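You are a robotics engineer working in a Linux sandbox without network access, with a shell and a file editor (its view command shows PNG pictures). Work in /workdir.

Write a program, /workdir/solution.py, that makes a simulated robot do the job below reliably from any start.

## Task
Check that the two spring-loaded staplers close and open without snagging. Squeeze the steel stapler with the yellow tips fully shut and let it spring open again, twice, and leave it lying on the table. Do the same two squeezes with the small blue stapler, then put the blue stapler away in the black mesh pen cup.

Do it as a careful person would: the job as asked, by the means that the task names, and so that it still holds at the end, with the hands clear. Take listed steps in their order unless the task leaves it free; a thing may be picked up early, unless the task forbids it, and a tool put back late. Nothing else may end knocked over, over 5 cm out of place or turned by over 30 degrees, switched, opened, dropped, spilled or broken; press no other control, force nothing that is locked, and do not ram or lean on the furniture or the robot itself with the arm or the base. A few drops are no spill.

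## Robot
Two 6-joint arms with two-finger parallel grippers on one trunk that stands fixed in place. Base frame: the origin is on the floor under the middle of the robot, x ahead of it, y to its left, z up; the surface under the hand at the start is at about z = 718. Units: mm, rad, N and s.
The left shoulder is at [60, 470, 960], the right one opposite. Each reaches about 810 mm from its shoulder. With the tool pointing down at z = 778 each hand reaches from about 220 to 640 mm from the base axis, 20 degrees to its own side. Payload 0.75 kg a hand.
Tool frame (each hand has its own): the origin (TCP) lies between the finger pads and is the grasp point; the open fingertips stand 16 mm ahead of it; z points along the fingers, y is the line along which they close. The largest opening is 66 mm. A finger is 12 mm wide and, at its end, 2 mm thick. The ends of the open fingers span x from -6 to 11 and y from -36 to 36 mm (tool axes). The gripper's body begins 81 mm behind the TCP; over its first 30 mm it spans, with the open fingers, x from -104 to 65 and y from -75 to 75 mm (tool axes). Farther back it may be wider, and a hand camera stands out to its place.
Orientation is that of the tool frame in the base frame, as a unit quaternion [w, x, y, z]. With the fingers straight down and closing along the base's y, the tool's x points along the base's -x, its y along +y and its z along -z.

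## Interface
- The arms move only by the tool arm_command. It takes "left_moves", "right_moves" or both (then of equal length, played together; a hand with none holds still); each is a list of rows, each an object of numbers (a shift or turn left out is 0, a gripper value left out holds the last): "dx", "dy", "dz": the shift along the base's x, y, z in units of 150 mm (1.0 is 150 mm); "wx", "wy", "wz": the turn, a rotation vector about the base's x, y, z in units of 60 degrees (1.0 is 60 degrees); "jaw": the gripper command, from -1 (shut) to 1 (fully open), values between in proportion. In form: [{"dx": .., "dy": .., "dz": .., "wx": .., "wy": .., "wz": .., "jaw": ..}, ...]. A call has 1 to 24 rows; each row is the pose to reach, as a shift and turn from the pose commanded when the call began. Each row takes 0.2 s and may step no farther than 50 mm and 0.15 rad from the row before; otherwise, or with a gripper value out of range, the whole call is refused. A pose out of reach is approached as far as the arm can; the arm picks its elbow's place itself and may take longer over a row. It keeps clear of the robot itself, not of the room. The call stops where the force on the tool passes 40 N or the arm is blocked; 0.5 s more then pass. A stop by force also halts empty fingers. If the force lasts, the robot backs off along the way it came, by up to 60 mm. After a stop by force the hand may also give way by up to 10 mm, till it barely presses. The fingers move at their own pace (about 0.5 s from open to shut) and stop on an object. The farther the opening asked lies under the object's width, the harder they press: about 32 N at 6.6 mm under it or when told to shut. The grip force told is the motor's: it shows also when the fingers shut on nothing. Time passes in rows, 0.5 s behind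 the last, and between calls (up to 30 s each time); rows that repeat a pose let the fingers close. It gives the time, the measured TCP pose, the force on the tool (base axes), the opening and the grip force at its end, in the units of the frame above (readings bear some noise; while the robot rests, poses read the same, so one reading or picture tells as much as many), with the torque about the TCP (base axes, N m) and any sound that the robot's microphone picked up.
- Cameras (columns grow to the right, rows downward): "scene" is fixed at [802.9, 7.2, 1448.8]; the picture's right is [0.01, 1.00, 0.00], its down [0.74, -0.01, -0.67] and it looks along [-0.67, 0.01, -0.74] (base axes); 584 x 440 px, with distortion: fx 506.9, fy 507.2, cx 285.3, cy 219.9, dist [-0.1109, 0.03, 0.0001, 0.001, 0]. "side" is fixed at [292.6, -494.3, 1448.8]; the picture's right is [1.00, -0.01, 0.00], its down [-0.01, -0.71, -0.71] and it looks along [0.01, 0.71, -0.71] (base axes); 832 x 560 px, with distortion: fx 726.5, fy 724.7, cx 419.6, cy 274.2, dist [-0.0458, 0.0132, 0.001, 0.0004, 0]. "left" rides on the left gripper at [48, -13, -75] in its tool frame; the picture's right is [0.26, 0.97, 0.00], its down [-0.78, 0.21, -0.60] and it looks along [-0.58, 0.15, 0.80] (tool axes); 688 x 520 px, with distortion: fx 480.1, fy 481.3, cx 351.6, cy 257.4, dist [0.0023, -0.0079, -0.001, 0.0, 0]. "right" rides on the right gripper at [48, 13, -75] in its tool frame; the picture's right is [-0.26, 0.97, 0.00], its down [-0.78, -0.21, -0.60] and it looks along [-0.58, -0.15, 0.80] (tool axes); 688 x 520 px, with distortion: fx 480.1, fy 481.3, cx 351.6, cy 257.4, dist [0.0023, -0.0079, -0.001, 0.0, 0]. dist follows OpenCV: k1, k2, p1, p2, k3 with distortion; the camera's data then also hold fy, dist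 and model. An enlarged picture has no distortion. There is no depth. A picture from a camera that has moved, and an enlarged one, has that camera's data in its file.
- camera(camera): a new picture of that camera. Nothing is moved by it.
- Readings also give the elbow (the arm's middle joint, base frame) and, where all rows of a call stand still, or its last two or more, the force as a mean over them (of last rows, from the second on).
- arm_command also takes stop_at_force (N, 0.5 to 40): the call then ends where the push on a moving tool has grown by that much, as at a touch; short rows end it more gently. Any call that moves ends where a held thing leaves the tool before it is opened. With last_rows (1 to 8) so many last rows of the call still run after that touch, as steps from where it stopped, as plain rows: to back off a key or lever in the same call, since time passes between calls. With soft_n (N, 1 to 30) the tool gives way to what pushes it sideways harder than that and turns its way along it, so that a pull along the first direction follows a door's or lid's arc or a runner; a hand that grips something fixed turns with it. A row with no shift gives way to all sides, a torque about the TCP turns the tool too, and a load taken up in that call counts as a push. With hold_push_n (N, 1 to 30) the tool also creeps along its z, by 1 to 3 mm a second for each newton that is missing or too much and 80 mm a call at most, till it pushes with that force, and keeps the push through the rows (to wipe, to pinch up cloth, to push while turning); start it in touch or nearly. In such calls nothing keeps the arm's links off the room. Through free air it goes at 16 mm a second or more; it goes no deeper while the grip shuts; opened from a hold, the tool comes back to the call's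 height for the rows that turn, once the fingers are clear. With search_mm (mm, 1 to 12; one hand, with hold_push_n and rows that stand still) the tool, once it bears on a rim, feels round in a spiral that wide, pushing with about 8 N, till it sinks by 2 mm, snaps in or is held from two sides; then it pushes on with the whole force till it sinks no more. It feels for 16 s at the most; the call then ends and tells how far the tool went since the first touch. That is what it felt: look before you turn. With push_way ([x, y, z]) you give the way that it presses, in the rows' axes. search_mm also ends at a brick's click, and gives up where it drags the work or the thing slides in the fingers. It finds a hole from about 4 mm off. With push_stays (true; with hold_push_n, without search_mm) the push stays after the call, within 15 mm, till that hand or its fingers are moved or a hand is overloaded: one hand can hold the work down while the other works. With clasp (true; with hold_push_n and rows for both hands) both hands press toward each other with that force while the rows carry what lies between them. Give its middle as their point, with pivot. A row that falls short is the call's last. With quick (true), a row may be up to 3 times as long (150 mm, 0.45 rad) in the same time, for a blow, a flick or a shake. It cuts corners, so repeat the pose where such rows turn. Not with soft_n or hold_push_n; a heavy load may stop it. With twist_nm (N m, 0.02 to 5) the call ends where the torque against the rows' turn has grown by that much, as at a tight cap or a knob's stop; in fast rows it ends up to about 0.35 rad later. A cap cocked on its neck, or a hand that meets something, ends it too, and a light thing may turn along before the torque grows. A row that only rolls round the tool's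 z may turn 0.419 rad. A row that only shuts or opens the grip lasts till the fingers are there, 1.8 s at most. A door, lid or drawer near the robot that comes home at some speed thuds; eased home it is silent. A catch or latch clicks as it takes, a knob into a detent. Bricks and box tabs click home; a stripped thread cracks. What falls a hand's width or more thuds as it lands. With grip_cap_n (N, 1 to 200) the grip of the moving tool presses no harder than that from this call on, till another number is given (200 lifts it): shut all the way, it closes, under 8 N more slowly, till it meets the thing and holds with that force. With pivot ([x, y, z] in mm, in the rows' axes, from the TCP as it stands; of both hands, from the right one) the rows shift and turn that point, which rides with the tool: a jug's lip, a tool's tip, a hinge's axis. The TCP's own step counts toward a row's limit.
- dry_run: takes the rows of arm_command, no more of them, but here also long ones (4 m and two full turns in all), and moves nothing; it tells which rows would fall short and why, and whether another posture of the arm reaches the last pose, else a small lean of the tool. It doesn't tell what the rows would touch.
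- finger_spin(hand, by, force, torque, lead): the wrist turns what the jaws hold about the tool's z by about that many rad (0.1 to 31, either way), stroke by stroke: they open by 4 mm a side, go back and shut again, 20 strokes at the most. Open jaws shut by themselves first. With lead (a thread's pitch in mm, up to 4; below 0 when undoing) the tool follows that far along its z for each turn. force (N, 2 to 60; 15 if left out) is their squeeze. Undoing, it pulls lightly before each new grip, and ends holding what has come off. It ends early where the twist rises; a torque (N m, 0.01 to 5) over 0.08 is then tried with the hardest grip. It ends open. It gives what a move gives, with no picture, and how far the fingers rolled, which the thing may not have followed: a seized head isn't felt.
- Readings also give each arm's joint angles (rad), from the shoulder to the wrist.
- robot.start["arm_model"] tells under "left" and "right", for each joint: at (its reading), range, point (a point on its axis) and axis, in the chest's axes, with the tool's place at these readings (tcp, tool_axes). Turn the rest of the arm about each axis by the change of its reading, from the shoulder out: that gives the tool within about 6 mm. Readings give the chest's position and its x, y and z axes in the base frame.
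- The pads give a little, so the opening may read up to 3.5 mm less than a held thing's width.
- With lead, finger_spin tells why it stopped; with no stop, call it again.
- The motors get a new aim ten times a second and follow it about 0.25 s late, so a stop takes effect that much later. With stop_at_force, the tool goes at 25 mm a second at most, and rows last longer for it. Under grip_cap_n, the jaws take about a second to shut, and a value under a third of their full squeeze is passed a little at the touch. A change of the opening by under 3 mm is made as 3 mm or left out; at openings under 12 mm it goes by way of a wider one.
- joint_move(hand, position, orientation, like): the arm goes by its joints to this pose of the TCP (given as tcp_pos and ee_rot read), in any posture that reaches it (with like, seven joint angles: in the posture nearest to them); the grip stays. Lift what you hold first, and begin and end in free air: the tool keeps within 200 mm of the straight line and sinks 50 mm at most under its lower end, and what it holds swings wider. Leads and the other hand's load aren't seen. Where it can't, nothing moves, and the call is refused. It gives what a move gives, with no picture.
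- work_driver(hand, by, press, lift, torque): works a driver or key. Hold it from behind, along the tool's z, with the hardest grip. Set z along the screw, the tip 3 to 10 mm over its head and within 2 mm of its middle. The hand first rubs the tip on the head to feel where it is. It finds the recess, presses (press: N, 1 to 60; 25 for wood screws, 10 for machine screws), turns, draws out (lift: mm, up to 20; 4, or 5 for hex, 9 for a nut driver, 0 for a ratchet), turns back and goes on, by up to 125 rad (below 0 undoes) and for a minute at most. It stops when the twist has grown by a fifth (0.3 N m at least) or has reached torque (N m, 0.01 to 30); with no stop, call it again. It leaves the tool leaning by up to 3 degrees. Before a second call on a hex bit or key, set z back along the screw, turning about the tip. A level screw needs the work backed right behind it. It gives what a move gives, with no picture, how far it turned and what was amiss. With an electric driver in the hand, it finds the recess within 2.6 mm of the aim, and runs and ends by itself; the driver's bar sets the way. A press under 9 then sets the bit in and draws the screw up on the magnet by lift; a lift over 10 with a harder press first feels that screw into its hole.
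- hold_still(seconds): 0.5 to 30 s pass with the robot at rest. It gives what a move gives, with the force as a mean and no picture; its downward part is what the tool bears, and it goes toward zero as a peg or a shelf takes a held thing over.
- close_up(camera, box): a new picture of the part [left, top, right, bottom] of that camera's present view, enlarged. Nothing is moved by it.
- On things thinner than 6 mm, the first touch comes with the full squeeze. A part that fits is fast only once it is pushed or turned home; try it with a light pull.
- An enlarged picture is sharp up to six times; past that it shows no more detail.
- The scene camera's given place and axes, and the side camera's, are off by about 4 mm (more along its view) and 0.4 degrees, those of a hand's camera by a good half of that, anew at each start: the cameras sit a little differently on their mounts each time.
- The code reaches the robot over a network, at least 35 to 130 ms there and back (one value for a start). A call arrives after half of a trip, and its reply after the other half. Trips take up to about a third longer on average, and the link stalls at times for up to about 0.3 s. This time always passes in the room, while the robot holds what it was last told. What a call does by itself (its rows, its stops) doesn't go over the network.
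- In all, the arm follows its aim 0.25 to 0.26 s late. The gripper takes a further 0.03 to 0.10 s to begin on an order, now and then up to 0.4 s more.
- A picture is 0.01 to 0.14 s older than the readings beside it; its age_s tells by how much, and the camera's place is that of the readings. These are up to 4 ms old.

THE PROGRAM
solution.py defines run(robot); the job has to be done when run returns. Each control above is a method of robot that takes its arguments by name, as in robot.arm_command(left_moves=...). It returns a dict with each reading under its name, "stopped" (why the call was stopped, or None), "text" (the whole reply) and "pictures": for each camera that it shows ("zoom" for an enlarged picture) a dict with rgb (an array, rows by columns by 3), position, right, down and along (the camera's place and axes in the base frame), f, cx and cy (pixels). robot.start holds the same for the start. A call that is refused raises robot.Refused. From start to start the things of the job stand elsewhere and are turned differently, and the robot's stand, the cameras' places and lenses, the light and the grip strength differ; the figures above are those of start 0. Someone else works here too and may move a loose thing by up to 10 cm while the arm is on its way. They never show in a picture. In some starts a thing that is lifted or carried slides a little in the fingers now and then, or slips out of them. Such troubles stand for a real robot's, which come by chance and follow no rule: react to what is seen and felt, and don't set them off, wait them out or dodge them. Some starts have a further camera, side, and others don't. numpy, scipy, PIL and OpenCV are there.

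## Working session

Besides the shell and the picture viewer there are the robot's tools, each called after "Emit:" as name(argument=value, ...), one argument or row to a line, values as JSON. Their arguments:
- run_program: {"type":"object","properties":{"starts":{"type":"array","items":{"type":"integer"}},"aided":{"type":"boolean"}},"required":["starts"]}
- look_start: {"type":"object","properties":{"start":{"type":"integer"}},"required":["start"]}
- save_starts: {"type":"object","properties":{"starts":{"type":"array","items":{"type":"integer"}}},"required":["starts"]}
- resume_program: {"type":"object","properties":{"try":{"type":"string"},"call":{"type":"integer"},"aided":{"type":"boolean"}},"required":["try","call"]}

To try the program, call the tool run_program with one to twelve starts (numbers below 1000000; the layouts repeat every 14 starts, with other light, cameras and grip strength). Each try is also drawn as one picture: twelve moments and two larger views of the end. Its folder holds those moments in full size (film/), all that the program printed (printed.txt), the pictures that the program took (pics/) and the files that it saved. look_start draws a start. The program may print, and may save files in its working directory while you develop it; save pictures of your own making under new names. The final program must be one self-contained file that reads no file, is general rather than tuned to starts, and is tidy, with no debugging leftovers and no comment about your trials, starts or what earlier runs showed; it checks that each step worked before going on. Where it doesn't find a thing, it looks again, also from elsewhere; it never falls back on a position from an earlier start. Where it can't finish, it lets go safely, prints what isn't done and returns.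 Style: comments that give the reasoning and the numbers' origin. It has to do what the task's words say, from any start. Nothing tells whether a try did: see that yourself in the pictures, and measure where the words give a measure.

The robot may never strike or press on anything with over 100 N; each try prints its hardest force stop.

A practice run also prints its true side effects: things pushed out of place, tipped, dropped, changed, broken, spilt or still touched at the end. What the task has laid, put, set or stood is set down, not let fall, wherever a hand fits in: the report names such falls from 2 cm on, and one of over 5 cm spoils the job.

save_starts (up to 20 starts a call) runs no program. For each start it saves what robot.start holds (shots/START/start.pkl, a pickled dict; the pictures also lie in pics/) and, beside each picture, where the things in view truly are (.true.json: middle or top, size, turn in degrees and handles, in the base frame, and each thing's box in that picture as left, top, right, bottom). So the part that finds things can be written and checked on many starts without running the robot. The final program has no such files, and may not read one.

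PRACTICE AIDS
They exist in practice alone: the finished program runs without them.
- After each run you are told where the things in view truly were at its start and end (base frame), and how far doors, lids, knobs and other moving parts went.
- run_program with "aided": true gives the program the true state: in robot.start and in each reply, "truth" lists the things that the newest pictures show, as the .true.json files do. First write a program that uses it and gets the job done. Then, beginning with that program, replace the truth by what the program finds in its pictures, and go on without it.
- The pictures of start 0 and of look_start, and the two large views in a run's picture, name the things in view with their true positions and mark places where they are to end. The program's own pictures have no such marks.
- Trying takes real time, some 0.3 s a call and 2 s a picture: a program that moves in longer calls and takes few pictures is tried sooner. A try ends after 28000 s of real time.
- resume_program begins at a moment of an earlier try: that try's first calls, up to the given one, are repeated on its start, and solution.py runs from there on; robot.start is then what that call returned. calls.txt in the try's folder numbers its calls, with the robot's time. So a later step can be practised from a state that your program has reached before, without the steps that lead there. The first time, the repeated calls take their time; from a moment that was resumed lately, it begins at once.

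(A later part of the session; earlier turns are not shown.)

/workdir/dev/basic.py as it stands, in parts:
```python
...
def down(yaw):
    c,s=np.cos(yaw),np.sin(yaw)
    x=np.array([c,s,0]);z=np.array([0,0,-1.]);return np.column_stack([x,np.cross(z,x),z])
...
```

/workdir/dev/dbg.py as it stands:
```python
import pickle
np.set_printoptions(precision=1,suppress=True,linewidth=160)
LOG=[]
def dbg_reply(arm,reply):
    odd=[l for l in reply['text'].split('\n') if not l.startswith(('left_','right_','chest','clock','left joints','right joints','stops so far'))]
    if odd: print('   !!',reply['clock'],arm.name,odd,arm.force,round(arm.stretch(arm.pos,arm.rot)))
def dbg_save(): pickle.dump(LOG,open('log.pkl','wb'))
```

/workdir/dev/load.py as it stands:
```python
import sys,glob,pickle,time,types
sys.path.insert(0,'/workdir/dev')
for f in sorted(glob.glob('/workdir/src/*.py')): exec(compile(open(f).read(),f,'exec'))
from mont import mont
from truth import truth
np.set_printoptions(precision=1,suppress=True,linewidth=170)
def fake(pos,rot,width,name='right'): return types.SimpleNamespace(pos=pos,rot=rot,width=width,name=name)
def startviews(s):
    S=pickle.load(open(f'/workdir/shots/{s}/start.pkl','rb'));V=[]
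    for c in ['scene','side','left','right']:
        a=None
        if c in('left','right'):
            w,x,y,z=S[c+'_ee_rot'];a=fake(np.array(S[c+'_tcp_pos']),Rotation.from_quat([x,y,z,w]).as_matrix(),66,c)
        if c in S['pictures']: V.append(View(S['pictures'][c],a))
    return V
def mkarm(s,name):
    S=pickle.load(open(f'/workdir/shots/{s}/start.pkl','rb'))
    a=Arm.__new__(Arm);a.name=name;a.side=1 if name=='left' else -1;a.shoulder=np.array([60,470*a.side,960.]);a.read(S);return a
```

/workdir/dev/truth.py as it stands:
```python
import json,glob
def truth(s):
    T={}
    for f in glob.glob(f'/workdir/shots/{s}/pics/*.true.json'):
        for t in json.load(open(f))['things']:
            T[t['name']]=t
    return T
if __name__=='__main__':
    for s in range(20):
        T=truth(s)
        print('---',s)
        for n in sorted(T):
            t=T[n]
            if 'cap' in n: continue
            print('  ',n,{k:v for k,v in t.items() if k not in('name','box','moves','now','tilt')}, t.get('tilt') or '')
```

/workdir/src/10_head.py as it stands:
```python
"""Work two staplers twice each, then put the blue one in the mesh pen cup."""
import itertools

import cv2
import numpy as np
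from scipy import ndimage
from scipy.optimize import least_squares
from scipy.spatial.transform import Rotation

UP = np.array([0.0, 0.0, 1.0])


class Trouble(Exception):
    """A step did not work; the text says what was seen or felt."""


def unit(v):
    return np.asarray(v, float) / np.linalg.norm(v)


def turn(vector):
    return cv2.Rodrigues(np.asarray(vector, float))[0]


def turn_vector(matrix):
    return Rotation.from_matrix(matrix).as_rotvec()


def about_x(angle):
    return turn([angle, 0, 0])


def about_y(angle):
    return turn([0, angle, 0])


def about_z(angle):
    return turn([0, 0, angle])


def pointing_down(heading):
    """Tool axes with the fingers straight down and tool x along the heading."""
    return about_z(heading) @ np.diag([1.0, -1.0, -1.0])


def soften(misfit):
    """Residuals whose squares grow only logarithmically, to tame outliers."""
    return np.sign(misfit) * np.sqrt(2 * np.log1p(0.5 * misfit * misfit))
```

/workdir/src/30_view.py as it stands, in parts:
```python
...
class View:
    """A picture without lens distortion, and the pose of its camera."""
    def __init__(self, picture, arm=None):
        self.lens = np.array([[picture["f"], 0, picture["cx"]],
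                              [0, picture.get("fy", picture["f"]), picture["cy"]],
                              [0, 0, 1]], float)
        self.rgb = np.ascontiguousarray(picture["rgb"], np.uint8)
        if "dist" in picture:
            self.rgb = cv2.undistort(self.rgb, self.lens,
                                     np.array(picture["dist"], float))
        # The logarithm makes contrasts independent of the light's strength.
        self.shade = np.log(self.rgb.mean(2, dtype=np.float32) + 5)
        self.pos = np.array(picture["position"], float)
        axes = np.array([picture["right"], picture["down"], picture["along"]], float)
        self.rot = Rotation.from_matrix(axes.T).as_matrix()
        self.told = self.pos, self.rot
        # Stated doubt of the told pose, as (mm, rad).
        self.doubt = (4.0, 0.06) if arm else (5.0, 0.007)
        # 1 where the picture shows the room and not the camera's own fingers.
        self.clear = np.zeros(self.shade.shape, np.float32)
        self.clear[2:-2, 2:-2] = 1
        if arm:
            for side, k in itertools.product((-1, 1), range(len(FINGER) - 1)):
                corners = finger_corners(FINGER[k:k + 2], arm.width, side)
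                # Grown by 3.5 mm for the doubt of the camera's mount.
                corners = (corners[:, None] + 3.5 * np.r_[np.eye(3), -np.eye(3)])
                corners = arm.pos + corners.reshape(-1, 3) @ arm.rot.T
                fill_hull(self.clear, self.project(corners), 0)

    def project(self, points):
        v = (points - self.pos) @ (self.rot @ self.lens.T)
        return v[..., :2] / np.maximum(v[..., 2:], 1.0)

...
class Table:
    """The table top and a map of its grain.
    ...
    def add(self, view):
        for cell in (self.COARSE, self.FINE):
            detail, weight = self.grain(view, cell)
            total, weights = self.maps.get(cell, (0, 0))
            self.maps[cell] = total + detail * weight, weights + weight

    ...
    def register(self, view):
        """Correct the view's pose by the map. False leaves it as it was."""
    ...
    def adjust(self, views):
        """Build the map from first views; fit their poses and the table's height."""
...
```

View /workdir/dev/m1.png

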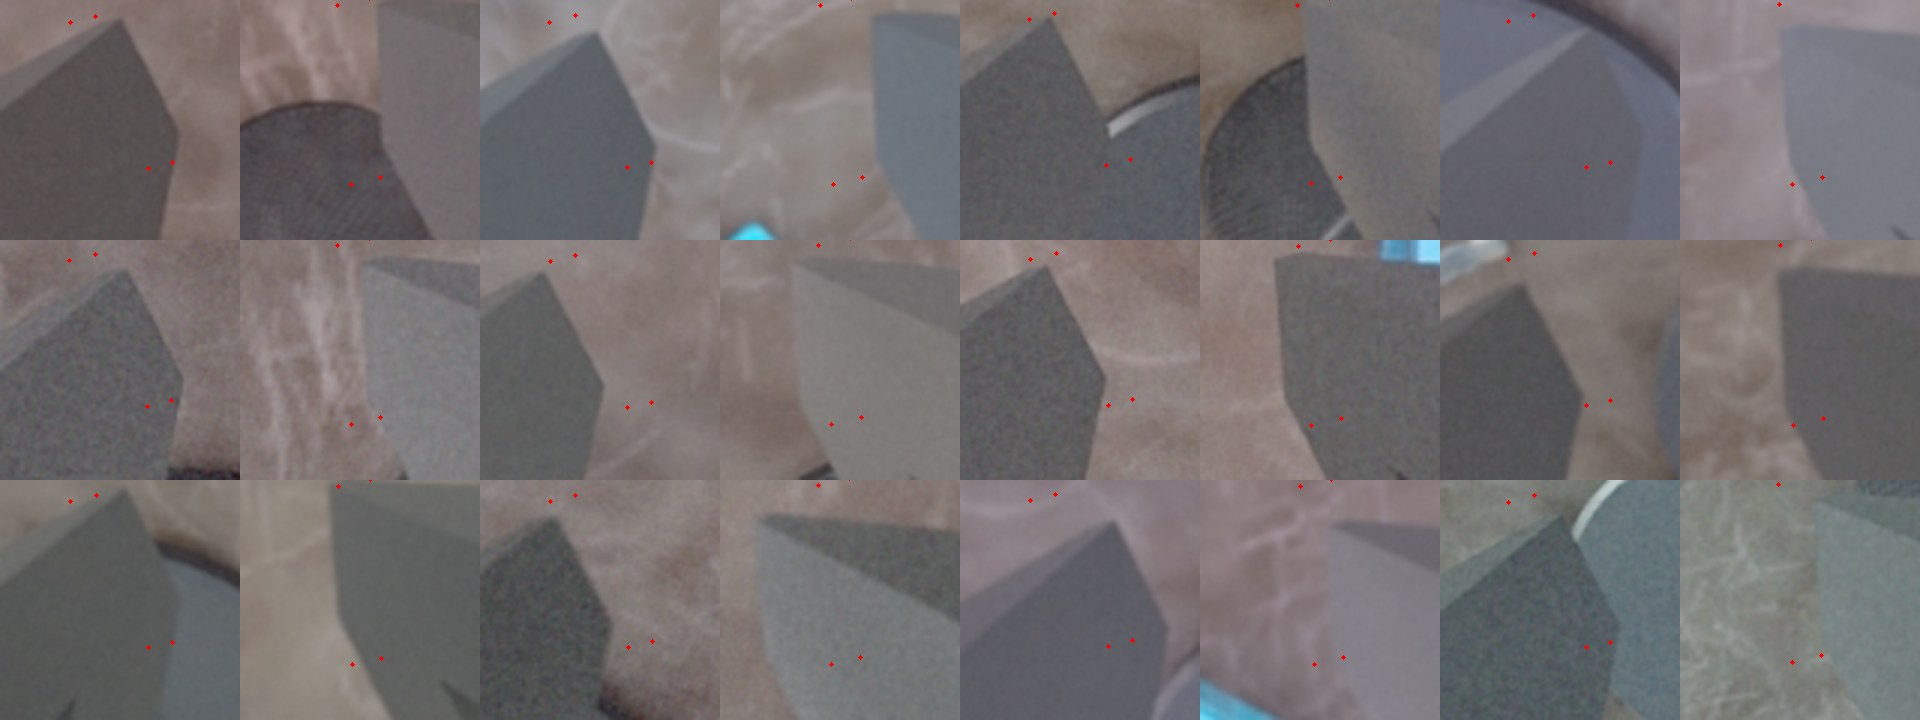

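```bash
cd /workdir && cat > src/20_arm.py <<'E'
# --------------------------------------------------------------------------
# The arms
# --------------------------------------------------------------------------

# Link lengths and joint ranges, from the robot's arm model. The six angles
# used here all turn the right-handed way and are zero with the arm upright.
UPPER_ARM = np.array([59.5, 0.0, 300.0])
FOREARM = 300.0
WRIST_TO_TCP = 199.8
JOINT_LOW = np.array([-3.05, -1.81, 0.03, -3.05, -1.83, -3.05])
JOINT_HIGH = np.array([3.05, 1.22, 3.10, 3.05, 2.19, 3.05])
# Servo stiffness (N mm / rad), fitting the joints' give under a measured push.
STIFFNESS = np.array([43e3, 265e3, 227e3, 10e3, 37e3, 10e3])
# How far the aim of a joint has to lie from where it is to stop (rad), when
# its angle falls and when it rises: friction plus sag. These measured means
# are only the first guess; every free move corrects them.
LEAD = np.array([[-0.003, -0.042, -0.015, -0.004, -0.003, -0.004],
                 [0.003, -0.003, -0.001, 0.004, 0.003, 0.004]])
FULL_OPENING = 66.0
TIP = np.array([2.5, 0.0, 16.0])  # middle of the fingertips, in tool axes


def chain(q):
    """From the shoulder: TCP, tool axes, and each joint's point and axis."""
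    waist = about_z(q[0])
    upper = waist @ about_y(q[1])
    fore = upper @ about_y(q[2]) @ about_z(q[3])
    tool = fore @ about_y(q[4]) @ about_z(q[5])
    elbow = upper @ UPPER_ARM
    wrist = elbow + FOREARM * fore[:, 2]
    points = np.array([np.zeros(3)] * 2 + [elbow] + [wrist] * 3)
    axes = np.array([UP, waist[:, 1], waist[:, 1], fore[:, 2], fore[:, 1], tool[:, 2]])
    return wrist + WRIST_TO_TCP * tool[:, 2], tool, points, axes


def unchain(pos, rot):
    """Joint angles for a pose given from the shoulder; elbow up, wrist down."""
    wrist = pos - WRIST_TO_TCP * rot[:, 2]
    a, b, c = np.linalg.norm(UPPER_ARM), FOREARM, np.linalg.norm(wrist)
    slope = np.arccos(wrist[2] / c)
    upper = slope - np.arccos(min(1, (a * a + c * c - b * b) / (2 * a * c)))
    upper -= np.arctan2(UPPER_ARM[0], UPPER_ARM[2])
    fore = slope + np.arccos(min(1, (b * b + c * c - a * a) / (2 * b * c)))
    waist = np.arctan2(wrist[1], wrist[0])
    m = (about_z(waist) @ about_y(fore)).T @ rot
    return np.array([waist, upper, fore - upper, np.arctan2(m[1, 2], m[0, 2]),
                     np.arccos(np.clip(m[2, 2], -1, 1)), np.arctan2(m[2, 1], -m[2, 0])])


class Arm:
    """One arm. Poses are true ones, in the frame of the table's map.

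    The motors read each joint a little wrong. The arm learns these offsets,
    and how its camera sits, from every picture that was matched to the map.
    It is steered joint by joint, so that friction can be allowed for.
    """

    # Doubts of what is learnt: joint offsets (rad; the wrist carries most of
    # the stated 2 to 6 degrees), the map's shift, turn and scale against the
    # shoulder, and the stated shift and turn of the camera on its mount.
    DOUBTS = np.r_[[0.02] * 3, [0.05] * 3, [6.0] * 3, [0.006] * 3, 0.01,
                   [2.5] * 3, [0.004] * 3]

    def __init__(self, robot, name):
        self.robot, self.name = robot, name
        self.side = 1 if name == "left" else -1
        self.shoulder = np.add(robot.start["chest position"],
                               robot.start["arm_model"][name]["point"][1])
        self.errors = np.zeros(len(self.DOUBTS))
        self.sightings = []
        self.read(robot.start)
        self.aim = None  # the commanded pose, once it is known exactly
        self.opening = FULL_OPENING
        self.lead = LEAD.copy()
        self.rising = np.zeros(6, int)

    def read(self, reply):
        name = self.name
        w, x, y, z = reply[name + "_ee_rot"]
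        self.told = (np.array(reply[name + "_tcp_pos"], float),
                     Rotation.from_quat([x, y, z, w]).as_matrix())
        self.joints = unchain(self.told[0] - self.shoulder, self.told[1])
        self.pos, self.rot = self.pose(self.joints)
        self.force = np.array(reply[name + "_ft_force"])
        self.width = reply[name + "_gripper_width"]

    @property
    def tip(self):
        return self.pos + self.rot @ TIP

    def pose(self, joints):
        """The true TCP pose at these joint readings."""
        e = self.errors
        pos, rot, _, _ = chain(joints + e[:6])
        frame = turn(e[9:12])
        return self.shoulder + e[6:9] + (1 + e[12]) * frame @ pos, frame @ rot

    def solve(self, pos, rot):
        """The joint readings at which the TCP truly has this pose."""
        e = self.errors
        back = turn(-e[9:12])
        return unchain(back @ (pos - self.shoulder - e[6:9]) / (1 + e[12]),
                       back @ rot) - e[:6]

    def camera_pose(self, view):
        pos, rot = self.pose(view.joints)
        return (pos + rot @ (view.mount[0] + self.errors[13:16]),
                rot @ turn(self.errors[16:]) @ view.mount[1])

    def learn(self, views):
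        """Refit the arm's errors with further registered views of its camera."""
        self.sightings += views
        # The first views differ most in posture, the last are the nearest.
        del self.sightings[6:-10]

        def misfit(x):
            self.errors = x * self.DOUBTS
            parts = [x]
            for view in self.sightings:
                pos, rot = self.camera_pose(view)
                # This model leaves about 0.5 mm and 2 mrad unexplained.
                parts += [soften((pos - view.pos) / 0.5),
                          soften(turn_vector(rot @ view.rot.T) / 0.002)]
            return np.concatenate(parts)

        misfit(least_squares(misfit, self.errors / self.DOUBTS, ftol=1e-3).x)
        self.pos, self.rot = self.pose(self.joints)

    def stretch(self, pos, rot):
        """Shoulder to wrist; the arm is straight at 606 mm."""
        wrist = pos - WRIST_TO_TCP * rot[:, 2] - self.shoulder - self.errors[6:9]
        return np.linalg.norm(wrist) / (1 + self.errors[12])

    def reaches(self, pos, rot, stretch=592.0):
        """Whether a pose keeps off the joints' ends and the singular postures
        (straight elbow, straight wrist), with room for the friction lead."""
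        if self.stretch(pos, rot) > stretch:
            return False
        q = self.solve(pos, rot)
        return bool(np.all(q > JOINT_LOW + 0.08) and np.all(q < JOINT_HIGH - 0.08)
                    and q[4] > 0.25)

    def yielding(self, force):
        """How far the joints' aims must lead for the fingertips to exert a force."""
        pos, rot, points, axes = chain(self.joints + self.errors[:6])
        return np.cross(axes, pos + rot @ TIP - points) @ force / STIFFNESS

    def fix_aim(self):
        """Rows count from the commanded pose, which no reading tells. A short
        joint move upward sets it to a known one."""
        pos, rot = self.told[0] + 15 * UP, self.told[1]
        x, y, z, w = Rotation.from_matrix(rot).as_quat().tolist()
        # The robot counts the left arm's rolls the other way and has an idle third joint.
        like = np.insert(self.joints * [-self.side, 1, 1, -self.side, 1, -self.side], 2, 0)
        reply = self.robot.joint_move(hand=self.name, position=pos.tolist(),
                                      orientation=[w, x, y, z], like=like.tolist())
        self.read(reply)
        self.aim = self.told if reply["stopped"] else (pos, rot)

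    def send(self, postures, rest=2, **options):
        """Play aims for the joints as rows. Returns why the arm stopped, or None."""
        if self.aim is None:
            self.fix_aim()
        poses, (pos, rot) = [], self.aim
        for q in postures:
            next_pos, next_rot, _, _ = chain(q)
            shift, swing = self.shoulder + next_pos - pos, turn_vector(next_rot @ rot.T)
            # Split what is longer than a row may be (50 mm, 0.15 rad).
            n = 1 + int(max(np.linalg.norm(shift) / 48, np.linalg.norm(swing) / 0.145))
            poses += [(pos + shift * k / n, turn(swing * k / n) @ rot)
                      for k in range(1, n + 1)]
            pos, rot = poses[-1]
        poses += [(pos, rot)] * rest
        # 20 rows turn by under half a turn, so rotation vectors never wrap.
        for first in range(0, len(poses), 20):
            part, rows = poses[first:first + 20], []
            for pos, rot in part:
                values = np.r_[(pos - self.aim[0]) / 150,
                               turn_vector(rot @ self.aim[1].T) / np.radians(60),
                               np.clip(2 * self.opening / FULL_OPENING - 1, -1, 1)]
                rows.append(dict(zip(("dx", "dy", "dz", "wx", "wy", "wz", "jaw"),
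                                     values.tolist())))
            reply = self.robot.arm_command(**{self.name + "_moves": rows}, **options)
            self.read(reply)
            self.reply = reply  #DBG
            dbg_reply(self, reply)  #DBG
            if reply["stopped"]:
                self.aim = self.told
                return reply["stopped"]
            if "as far as the arm can" in reply["text"]:
                self.aim = None
                return "out of reach"
            self.aim = part[-1]
        return None

    def follow(self, path, **options):
        """Run through postures in free air, each aim led by its joint's friction."""
        aims, last, index = [], self.joints.copy(), np.arange(6)
        moved = np.zeros(6, bool)
        for q in path:
            # Under 2 mrad a change is the rounding of the readings.
            going = np.abs(q - last) > 0.002
            self.rising[going] = (q > last)[going]
            last[going] = q[going]
            moved |= going
            aims.append(q + self.lead[self.rising, index])
        stopped = self.send(aims, **options)
        if not stopped:
            which = self.rising[moved], index[moved]
            # Bounded, so that an unnoticed touch is not learnt as friction.
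            self.lead[which] = np.clip((aims[-1] - self.joints)[moved],
                                       LEAD[which] - 0.03, LEAD[which] + 0.03)
        return stopped

    def line_path(self, start, pos, rot, step=25.0):
        """Postures along a straight line of the TCP, step mm or 0.1 rad apart."""
        first_pos, first_rot = self.pose(start)
        shift, swing = pos - first_pos, turn_vector(rot @ first_rot.T)
        n = 1 + int(max(np.linalg.norm(shift) / step, np.linalg.norm(swing) / 0.1))
        return [self.solve(first_pos + shift * k / n, turn(swing * k / n) @ first_rot)
                for k in range(1, n + 1)]

    def swing_path(self, start, pos, rot):
        """Postures with all joints turning evenly, which keeps them in range."""
        goal = self.solve(pos, rot)
        n = 1 + int(max(np.linalg.norm(goal - start) / 0.12,
                        np.linalg.norm(pos - self.pose(start)[0]) / 35))
        return list(np.linspace(start, goal, n + 1)[1:])

    def line(self, pos, rot, step=25.0, **options):
        return self.follow(self.line_path(self.joints, pos, rot, step), **options)

    def set_jaws(self, opening):
        """Four rows and the pause behind them cover the jaws' lag and travel."""
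        self.opening = opening
        return self.send([], rest=4)


E
python3 - <<'E'
s=open('src/30_view.py').read()
s=s.replace("""        if arm:
            for side""","""        if arm:
            tcp, tool = arm.told
            self.joints = arm.joints
            self.mount = (self.pos - tcp) @ tool, tool.T @ self.rot
            for side""").replace("corners = arm.pos + corners.reshape(-1, 3) @ arm.rot.T","corners = tcp + corners.reshape(-1, 3) @ tool.T").replace("""self.project(corners), 0)
""","""self.project(corners), 0)
            self.pos, self.rot = arm.camera_pose(self)
""")
open('src/30_view.py','w').write(s)
s=open('src/10_head.py').read()
s=s.replace("return Rotation.from_matrix(matrix).as_rotvec()","return cv2.Rodrigues(matrix)[0].ravel()")
open('src/10_head.py','w').write(s)
E
cat >> dev/dbg.py <<'E'
def dbg_view(v,tag,extra=None):
    d={k:x for k,x in v.__dict__.items() if k not in('shade','rgb','clear') and not k.startswith('_')}
    d['rgb']=cv2.imencode('.png',v.rgb)[1];d['clear']=cv2.imencode('.png',np.uint8(v.clear))[1]
    LOG.append((tag,d,extra))
E
cat >> dev/load.py <<'E'
def loadlog(run):
    out=[]
    for tag,d,extra in pickle.load(open(run+'/log.pkl','rb')):
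        if d is None: out.append((tag,None,extra));continue
        v=View.__new__(View);v.__dict__.update(d);v.rgb=cv2.imdecode(d['rgb'],1);v.clear=np.float32(cv2.imdecode(d['clear'],0))
        v.shade=np.log(v.rgb.mean(2,dtype=np.float32)+5);out.append((tag,v,extra))
    return out
E
cat > /tmp/t3.py <<'E'
SURVEY=[((340,130,1000),90,.15),((470,190,990),30,.1),((460,150,990),175,.05),((330,330,1000),120,-.25)]
def run(robot):
    T={t['name']:t for t in robot.start['truth']}
    arms=[Arm(robot,'left'),Arm(robot,'right')]
    V={a:[View(robot.start['pictures'][a.name],a)] for a in arms}
    def go(a,p,r): return a.follow(a.swing_path(a.joints,p,r))
    def sp(a,s): return np.array(s[0])*[1,a.side,1.],pointing_down(np.radians(s[1])*a.side)@about_y(s[2])
    def pic(a): return View(robot.camera(camera=a.name)['pictures'][a.name],a)
    go(arms[1],*sp(arms[1],SURVEY[-1]))
    for a in arms:
        for s in SURVEY:
            assert a.reaches(*sp(a,s));go(a,*sp(a,s));V[a].append(pic(a))
    F=[View(robot.camera(camera=c)['pictures'][c]) for c in('scene','side') if c in robot.start['pictures']]
    tb=Table();lk=tb.adjust(F+V[arms[0]]+V[arms[1]])
    for v in F: dbg_view(v,'fixed')
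    for a in arms:
        for v in V[a]: dbg_view(v,'survey',v in lk)
        a.learn([v for v in V[a] if v in lk]);print(len(lk),a.name,np.degrees(a.errors[:6]),a.errors[6:9],a.errors[12].round(4),a.errors[13:16])
    LOG.append(('z',None,tb.z));print(tb.z,T['steel stapler']['foot_top_z'])
    for a,n in zip(arms,['steel stapler','small blue stapler']):
        h=np.array(T[n+' arm']['handles'][0]);yaw=np.radians(T[n]['yaw']);k=0
        out=unit((h-a.shoulder)*[1,1,0])
        for dy in (np.pi/2,-np.pi/2,0,np.pi):
            r=turn(np.cross(out,UP)*.25)@pointing_down(yaw+dy);p=h-r@(TIP+[-.36*95,0,95])
            if not a.reaches(p,r) or k>=2 or p[0]<260: continue
            go(a,p+[0,0,30],r);a.line(p,r);v=pic(a);p0=v.pos;ok=tb.register(v);k+=1
            print(n,a.pos-p,ok,getattr(v,'dbg',0),v.pos-p0);dbg_view(v,n,ok)
            if ok:a.learn([v])
            a.line(p+[0,0,30],r)
        print(a.errors[13:16]);LOG.append(('errors',None,a.errors))
        go(a,*sp(a,SURVEY[-1]))
    dbg_save()
E
cat src/*.py dev/dbg.py /tmp/t3.py > solution.py
```

```text
(no output)
```

Emit:
run_program(
  starts=[0],
  aided=true,
)

```text
start 0: the program ran to its end; ended at 94 s after 45 calls; force stops 0; side effects: none; picture: runs/011_start0/film.png
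truly, at the start (base frame, mm): steel stapler arm middle [370.0, 119.0, 743.0], turned to -0.0 degrees (shut 0.0, open 13.0); small blue stapler arm middle [346.0, -30.0, 739.0], turned to -0.0 degrees (shut 0.0, open 13.0); small blue stapler middle [346.0, -30.0, 728.0], turned -55.0 degrees; black mesh pen cup middle [460.0, -48.0, 766.0], turned -163.0 degrees; steel stapler middle [371.0, 120.0, 728.0], turned -84.0 degrees; white fluted cup middle [466.0, 240.0, 755.0], turned -85.0 degrees; tiny off-white bottle cap middle [515.0, 114.0, 763.0], turned -85.0 degrees; small purple bottle cap middle [451.0, -183.0, 784.0], turned -85.0 degrees; tiny off-white bottle middle [515.0, 114.0, 742.0], turned -85.0 degrees; small purple bottle middle [451.0, -183.0, 753.0], turned -85.0 degrees
truly, at the end (base frame, mm): steel stapler arm middle [370.0, 119.0, 743.0], turned to -0.0 degrees (shut 0.0, open 13.0); small blue stapler arm middle [346.0, -30.0, 739.0], turned to -0.0 degrees (shut 0.0, open 13.0); small blue stapler middle [346.0, -30.0, 728.0], turned -55.0 degrees; black mesh pen cup middle [460.0, -48.0, 766.0], turned -163.0 degrees; small purple bottle cap middle [451.0, -183.0, 784.0], turned -85.0 degrees; white fluted cup middle [466.0, 240.0, 755.0], turned -85.0 degrees; small purple bottle middle [451.0, -183.0, 753.0], turned -85.0 degrees; steel stapler middle [371.0, 120.0, 728.0], turned -84.0 degrees; tiny off-white bottle cap middle [515.0, 114.0, 763.0], turned -85.0 degrees; kettle base middle [581.0, -332.0, 732.0], turned -85.0 degrees; teaspoon middle [505.0, -509.0, 725.0], turned -79.0 degrees; tiny off-white bottle middle [515.0, 114.0, 742.0], turned -85.0 degrees
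truly, parts that move: steel stapler arm turns from 0 (shut) to 13 (open) degrees: -0 at the start, -0 to -0 on the way, -0 at the end; small blue stapler arm turns from 0 (shut) to 13 (open) degrees: -0 at the start, -0 to -0 on the way, -0 at the end
11 left [-0.5 -0.6  0.8  0.4 -1.1  1.8] [-0.5  2.9 -0.3] 0.0018 [-2.   2.4 -0.3]
11 right [-0.1  0.2 -0.1 -0.6  1.3  0.1] [ 1.1  1.8 -0.4] 0.0029 [-0.6 -1.8 -0.3]
717.6291750955927 [718.0, 739.0]
steel stapler [-0.6 -0.6  0.1] True (198, 172, 0.29) [ 2.8 -0.5 -0.9]
steel stapler [-0.2  0.4 -1.6] True (209, 178, 0.41) [ 0.1 -0.2  1.3]
[-2.   2.1 -0.3]
small blue stapler [0.4 1.1 1. ] True (234, 183, 0.31) [ 0.6  0.3 -0.7]
small blue stapler [-1.1 -0.4  0.1] True (162, 116, 0.5) [ 0.5 -0.8  0.3]
[-0.7 -1.6 -0. ]
```

```bash
cd /workdir && ls && ls src dev runs && cat src/10_head.py src/20_arm.py
```

```text
dev
pics
runs
shots
solution.py
src
start0
dev:
basic.py
dbg.py
load.py
m1.png
m2.png
mont.py
truth.py

runs:
002_start0
003_start3
004_start3
005_start0
006_start0
007_start16
007_start18
008_start18
009_start18
010_start18
011_start0

src:
10_head.py
20_arm.py
30_view.py
"""Work two staplers twice each, then put the blue one in the mesh pen cup."""
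import itertools

import cv2
import numpy as np
from scipy import ndimage
from scipy.optimize import least_squares
from scipy.spatial.transform import Rotation

UP = np.array([0.0, 0.0, 1.0])


class Trouble(Exception):
    """A step did not work; the text says what was seen or felt."""


def unit(v):
    return np.asarray(v, float) / np.linalg.norm(v)


def turn(vector):
    return cv2.Rodrigues(np.asarray(vector, float))[0]


def turn_vector(matrix):
    return cv2.Rodrigues(matrix)[0].ravel()


def about_x(angle):
    return turn([angle, 0, 0])


def about_y(angle):
    return turn([0, angle, 0])


def about_z(angle):
    return turn([0, 0, angle])


def pointing_down(heading):
    """Tool axes with the fingers straight down and tool x along the heading."""
    return about_z(heading) @ np.diag([1.0, -1.0, -1.0])


def soften(misfit):
    """Residuals whose squares grow only logarithmically, to tame outliers."""
    return np.sign(misfit) * np.sqrt(2 * np.log1p(0.5 * misfit * misfit))


# --------------------------------------------------------------------------
# The arms
# --------------------------------------------------------------------------

# Link lengths and joint ranges, from the robot's arm model. The six angles
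# used here all turn the right-handed way and are zero with the arm upright.
UPPER_ARM = np.array([59.5, 0.0, 300.0])
FOREARM = 300.0
WRIST_TO_TCP = 199.8
JOINT_LOW = np.array([-3.05, -1.81, 0.03, -3.05, -1.83, -3.05])
JOINT_HIGH = np.array([3.05, 1.22, 3.10, 3.05, 2.19, 3.05])
# Servo stiffness (N mm / rad), fitting the joints' give under a measured push.
STIFFNESS = np.array([43e3, 265e3, 227e3, 10e3, 37e3, 10e3])
# How far the aim of a joint has to lie from where it is to stop (rad), when
# its angle falls and when it rises: friction plus sag. These measured means
# are only the first guess; every free move corrects them.
LEAD = np.array([[-0.003, -0.042, -0.015, -0.004, -0.003, -0.004],
                 [0.003, -0.003, -0.001, 0.004, 0.003, 0.004]])
FULL_OPENING = 66.0
TIP = np.array([2.5, 0.0, 16.0])  # middle of the fingertips, in tool axes


def chain(q):
    """From the shoulder: TCP, tool axes, and each joint's point and axis."""
    waist = about_z(q[0])
    upper = waist @ about_y(q[1])
    fore = upper @ about_y(q[2]) @ about_z(q[3])
    tool = fore @ about_y(q[4]) @ about_z(q[5])
    elbow = upper @ UPPER_ARM
    wrist = elbow + FOREARM * fore[:, 2]
    points = np.array([np.zeros(3)] * 2 + [elbow] + [wrist] * 3)
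    axes = np.array([UP, waist[:, 1], waist[:, 1], fore[:, 2], fore[:, 1], tool[:, 2]])
    return wrist + WRIST_TO_TCP * tool[:, 2], tool, points, axes


def unchain(pos, rot):
    """Joint angles for a pose given from the shoulder; elbow up, wrist down."""
    wrist = pos - WRIST_TO_TCP * rot[:, 2]
    a, b, c = np.linalg.norm(UPPER_ARM), FOREARM, np.linalg.norm(wrist)
    slope = np.arccos(wrist[2] / c)
    upper = slope - np.arccos(min(1, (a * a + c * c - b * b) / (2 * a * c)))
    upper -= np.arctan2(UPPER_ARM[0], UPPER_ARM[2])
    fore = slope + np.arccos(min(1, (b * b + c * c - a * a) / (2 * b * c)))
    waist = np.arctan2(wrist[1], wrist[0])
    m = (about_z(waist) @ about_y(fore)).T @ rot
    return np.array([waist, upper, fore - upper, np.arctan2(m[1, 2], m[0, 2]),
                     np.arccos(np.clip(m[2, 2], -1, 1)), np.arctan2(m[2, 1], -m[2, 0])])


class Arm:
    """One arm. Poses are true ones, in the frame of the table's map.

    The motors read each joint a little wrong. The arm learns these offsets,
    and how its camera sits, from every picture that was matched to the map.
    It is steered joint by joint, so that friction can be allowed for.
    """

    # Doubts of what is learnt: joint offsets (rad; the wrist carries most of
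    # the stated 2 to 6 degrees), the map's shift, turn and scale against the
    # shoulder, and the stated shift and turn of the camera on its mount.
    DOUBTS = np.r_[[0.02] * 3, [0.05] * 3, [6.0] * 3, [0.006] * 3, 0.01,
                   [2.5] * 3, [0.004] * 3]

    def __init__(self, robot, name):
        self.robot, self.name = robot, name
        self.side = 1 if name == "left" else -1
        self.shoulder = np.add(robot.start["chest position"],
                               robot.start["arm_model"][name]["point"][1])
        self.errors = np.zeros(len(self.DOUBTS))
        self.sightings = []
        self.read(robot.start)
        self.aim = None  # the commanded pose, once it is known exactly
        self.opening = FULL_OPENING
        self.lead = LEAD.copy()
        self.rising = np.zeros(6, int)

    def read(self, reply):
        name = self.name
        w, x, y, z = reply[name + "_ee_rot"]
        self.told = (np.array(reply[name + "_tcp_pos"], float),
                     Rotation.from_quat([x, y, z, w]).as_matrix())
        self.joints = unchain(self.told[0] - self.shoulder, self.told[1])
        self.pos, self.rot = self.pose(self.joints)
        self.force = np.array(reply[name + "_ft_force"])
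        self.width = reply[name + "_gripper_width"]

    @property
    def tip(self):
        return self.pos + self.rot @ TIP

    def pose(self, joints):
        """The true TCP pose at these joint readings."""
        e = self.errors
        pos, rot, _, _ = chain(joints + e[:6])
        frame = turn(e[9:12])
        return self.shoulder + e[6:9] + (1 + e[12]) * frame @ pos, frame @ rot

    def solve(self, pos, rot):
        """The joint readings at which the TCP truly has this pose."""
        e = self.errors
        back = turn(-e[9:12])
        return unchain(back @ (pos - self.shoulder - e[6:9]) / (1 + e[12]),
                       back @ rot) - e[:6]

    def camera_pose(self, view):
        pos, rot = self.pose(view.joints)
        return (pos + rot @ (view.mount[0] + self.errors[13:16]),
                rot @ turn(self.errors[16:]) @ view.mount[1])

    def learn(self, views):
        """Refit the arm's errors with further registered views of its camera."""
        self.sightings += views
        # The first views differ most in posture, the last are the nearest.
        del self.sightings[6:-10]

        def misfit(x):
            self.errors = x * self.DOUBTS
            parts = [x]
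            for view in self.sightings:
                pos, rot = self.camera_pose(view)
                # This model leaves about 0.5 mm and 2 mrad unexplained.
                parts += [soften((pos - view.pos) / 0.5),
                          soften(turn_vector(rot @ view.rot.T) / 0.002)]
            return np.concatenate(parts)

        misfit(least_squares(misfit, self.errors / self.DOUBTS, ftol=1e-3).x)
        self.pos, self.rot = self.pose(self.joints)

    def stretch(self, pos, rot):
        """Shoulder to wrist; the arm is straight at 606 mm."""
        wrist = pos - WRIST_TO_TCP * rot[:, 2] - self.shoulder - self.errors[6:9]
        return np.linalg.norm(wrist) / (1 + self.errors[12])

    def reaches(self, pos, rot, stretch=592.0):
        """Whether a pose keeps off the joints' ends and the singular postures
        (straight elbow, straight wrist), with room for the friction lead."""
        if self.stretch(pos, rot) > stretch:
            return False
        q = self.solve(pos, rot)
        return bool(np.all(q > JOINT_LOW + 0.08) and np.all(q < JOINT_HIGH - 0.08)
                    and q[4] > 0.25)

    def yielding(self, force):
        """How far the joints' aims must lead for the fingertips to exert a force."""
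        pos, rot, points, axes = chain(self.joints + self.errors[:6])
        return np.cross(axes, pos + rot @ TIP - points) @ force / STIFFNESS

    def fix_aim(self):
        """Rows count from the commanded pose, which no reading tells. A short
        joint move upward sets it to a known one."""
        pos, rot = self.told[0] + 15 * UP, self.told[1]
        x, y, z, w = Rotation.from_matrix(rot).as_quat().tolist()
        # The robot counts the left arm's rolls the other way and has an idle third joint.
        like = np.insert(self.joints * [-self.side, 1, 1, -self.side, 1, -self.side], 2, 0)
        reply = self.robot.joint_move(hand=self.name, position=pos.tolist(),
                                      orientation=[w, x, y, z], like=like.tolist())
        self.read(reply)
        self.aim = self.told if reply["stopped"] else (pos, rot)

    def send(self, postures, rest=2, **options):
        """Play aims for the joints as rows. Returns why the arm stopped, or None."""
        if self.aim is None:
            self.fix_aim()
        poses, (pos, rot) = [], self.aim
        for q in postures:
            next_pos, next_rot, _, _ = chain(q)
            shift, swing = self.shoulder + next_pos - pos, turn_vector(next_rot @ rot.T)
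            # Split what is longer than a row may be (50 mm, 0.15 rad).
            n = 1 + int(max(np.linalg.norm(shift) / 48, np.linalg.norm(swing) / 0.145))
            poses += [(pos + shift * k / n, turn(swing * k / n) @ rot)
                      for k in range(1, n + 1)]
            pos, rot = poses[-1]
        poses += [(pos, rot)] * rest
        # 20 rows turn by under half a turn, so rotation vectors never wrap.
        for first in range(0, len(poses), 20):
            part, rows = poses[first:first + 20], []
            for pos, rot in part:
                values = np.r_[(pos - self.aim[0]) / 150,
                               turn_vector(rot @ self.aim[1].T) / np.radians(60),
                               np.clip(2 * self.opening / FULL_OPENING - 1, -1, 1)]
                rows.append(dict(zip(("dx", "dy", "dz", "wx", "wy", "wz", "jaw"),
                                     values.tolist())))
            reply = self.robot.arm_command(**{self.name + "_moves": rows}, **options)
            self.read(reply)
            self.reply = reply  #DBG
            dbg_reply(self, reply)  #DBG
            if reply["stopped"]:
                self.aim = self.told
                return reply["stopped"]
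            if "as far as the arm can" in reply["text"]:
                self.aim = None
                return "out of reach"
            self.aim = part[-1]
        return None

    def follow(self, path, **options):
        """Run through postures in free air, each aim led by its joint's friction."""
        aims, last, index = [], self.joints.copy(), np.arange(6)
        moved = np.zeros(6, bool)
        for q in path:
            # Under 2 mrad a change is the rounding of the readings.
            going = np.abs(q - last) > 0.002
            self.rising[going] = (q > last)[going]
            last[going] = q[going]
            moved |= going
            aims.append(q + self.lead[self.rising, index])
        stopped = self.send(aims, **options)
        if not stopped:
            which = self.rising[moved], index[moved]
            # Bounded, so that an unnoticed touch is not learnt as friction.
            self.lead[which] = np.clip((aims[-1] - self.joints)[moved],
                                       LEAD[which] - 0.03, LEAD[which] + 0.03)
        return stopped

    def line_path(self, start, pos, rot, step=25.0):
        """Postures along a straight line of the TCP, step mm or 0.1 rad apart."""
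        first_pos, first_rot = self.pose(start)
        shift, swing = pos - first_pos, turn_vector(rot @ first_rot.T)
        n = 1 + int(max(np.linalg.norm(shift) / step, np.linalg.norm(swing) / 0.1))
        return [self.solve(first_pos + shift * k / n, turn(swing * k / n) @ first_rot)
                for k in range(1, n + 1)]

    def swing_path(self, start, pos, rot):
        """Postures with all joints turning evenly, which keeps them in range."""
        goal = self.solve(pos, rot)
        n = 1 + int(max(np.linalg.norm(goal - start) / 0.12,
                        np.linalg.norm(pos - self.pose(start)[0]) / 35))
        return list(np.linspace(start, goal, n + 1)[1:])

    def line(self, pos, rot, step=25.0, **options):
        return self.follow(self.line_path(self.joints, pos, rot, step), **options)

    def set_jaws(self, opening):
        """Four rows and the pause behind them cover the jaws' lag and travel."""
        self.opening = opening
        return self.send([], rest=4)
```

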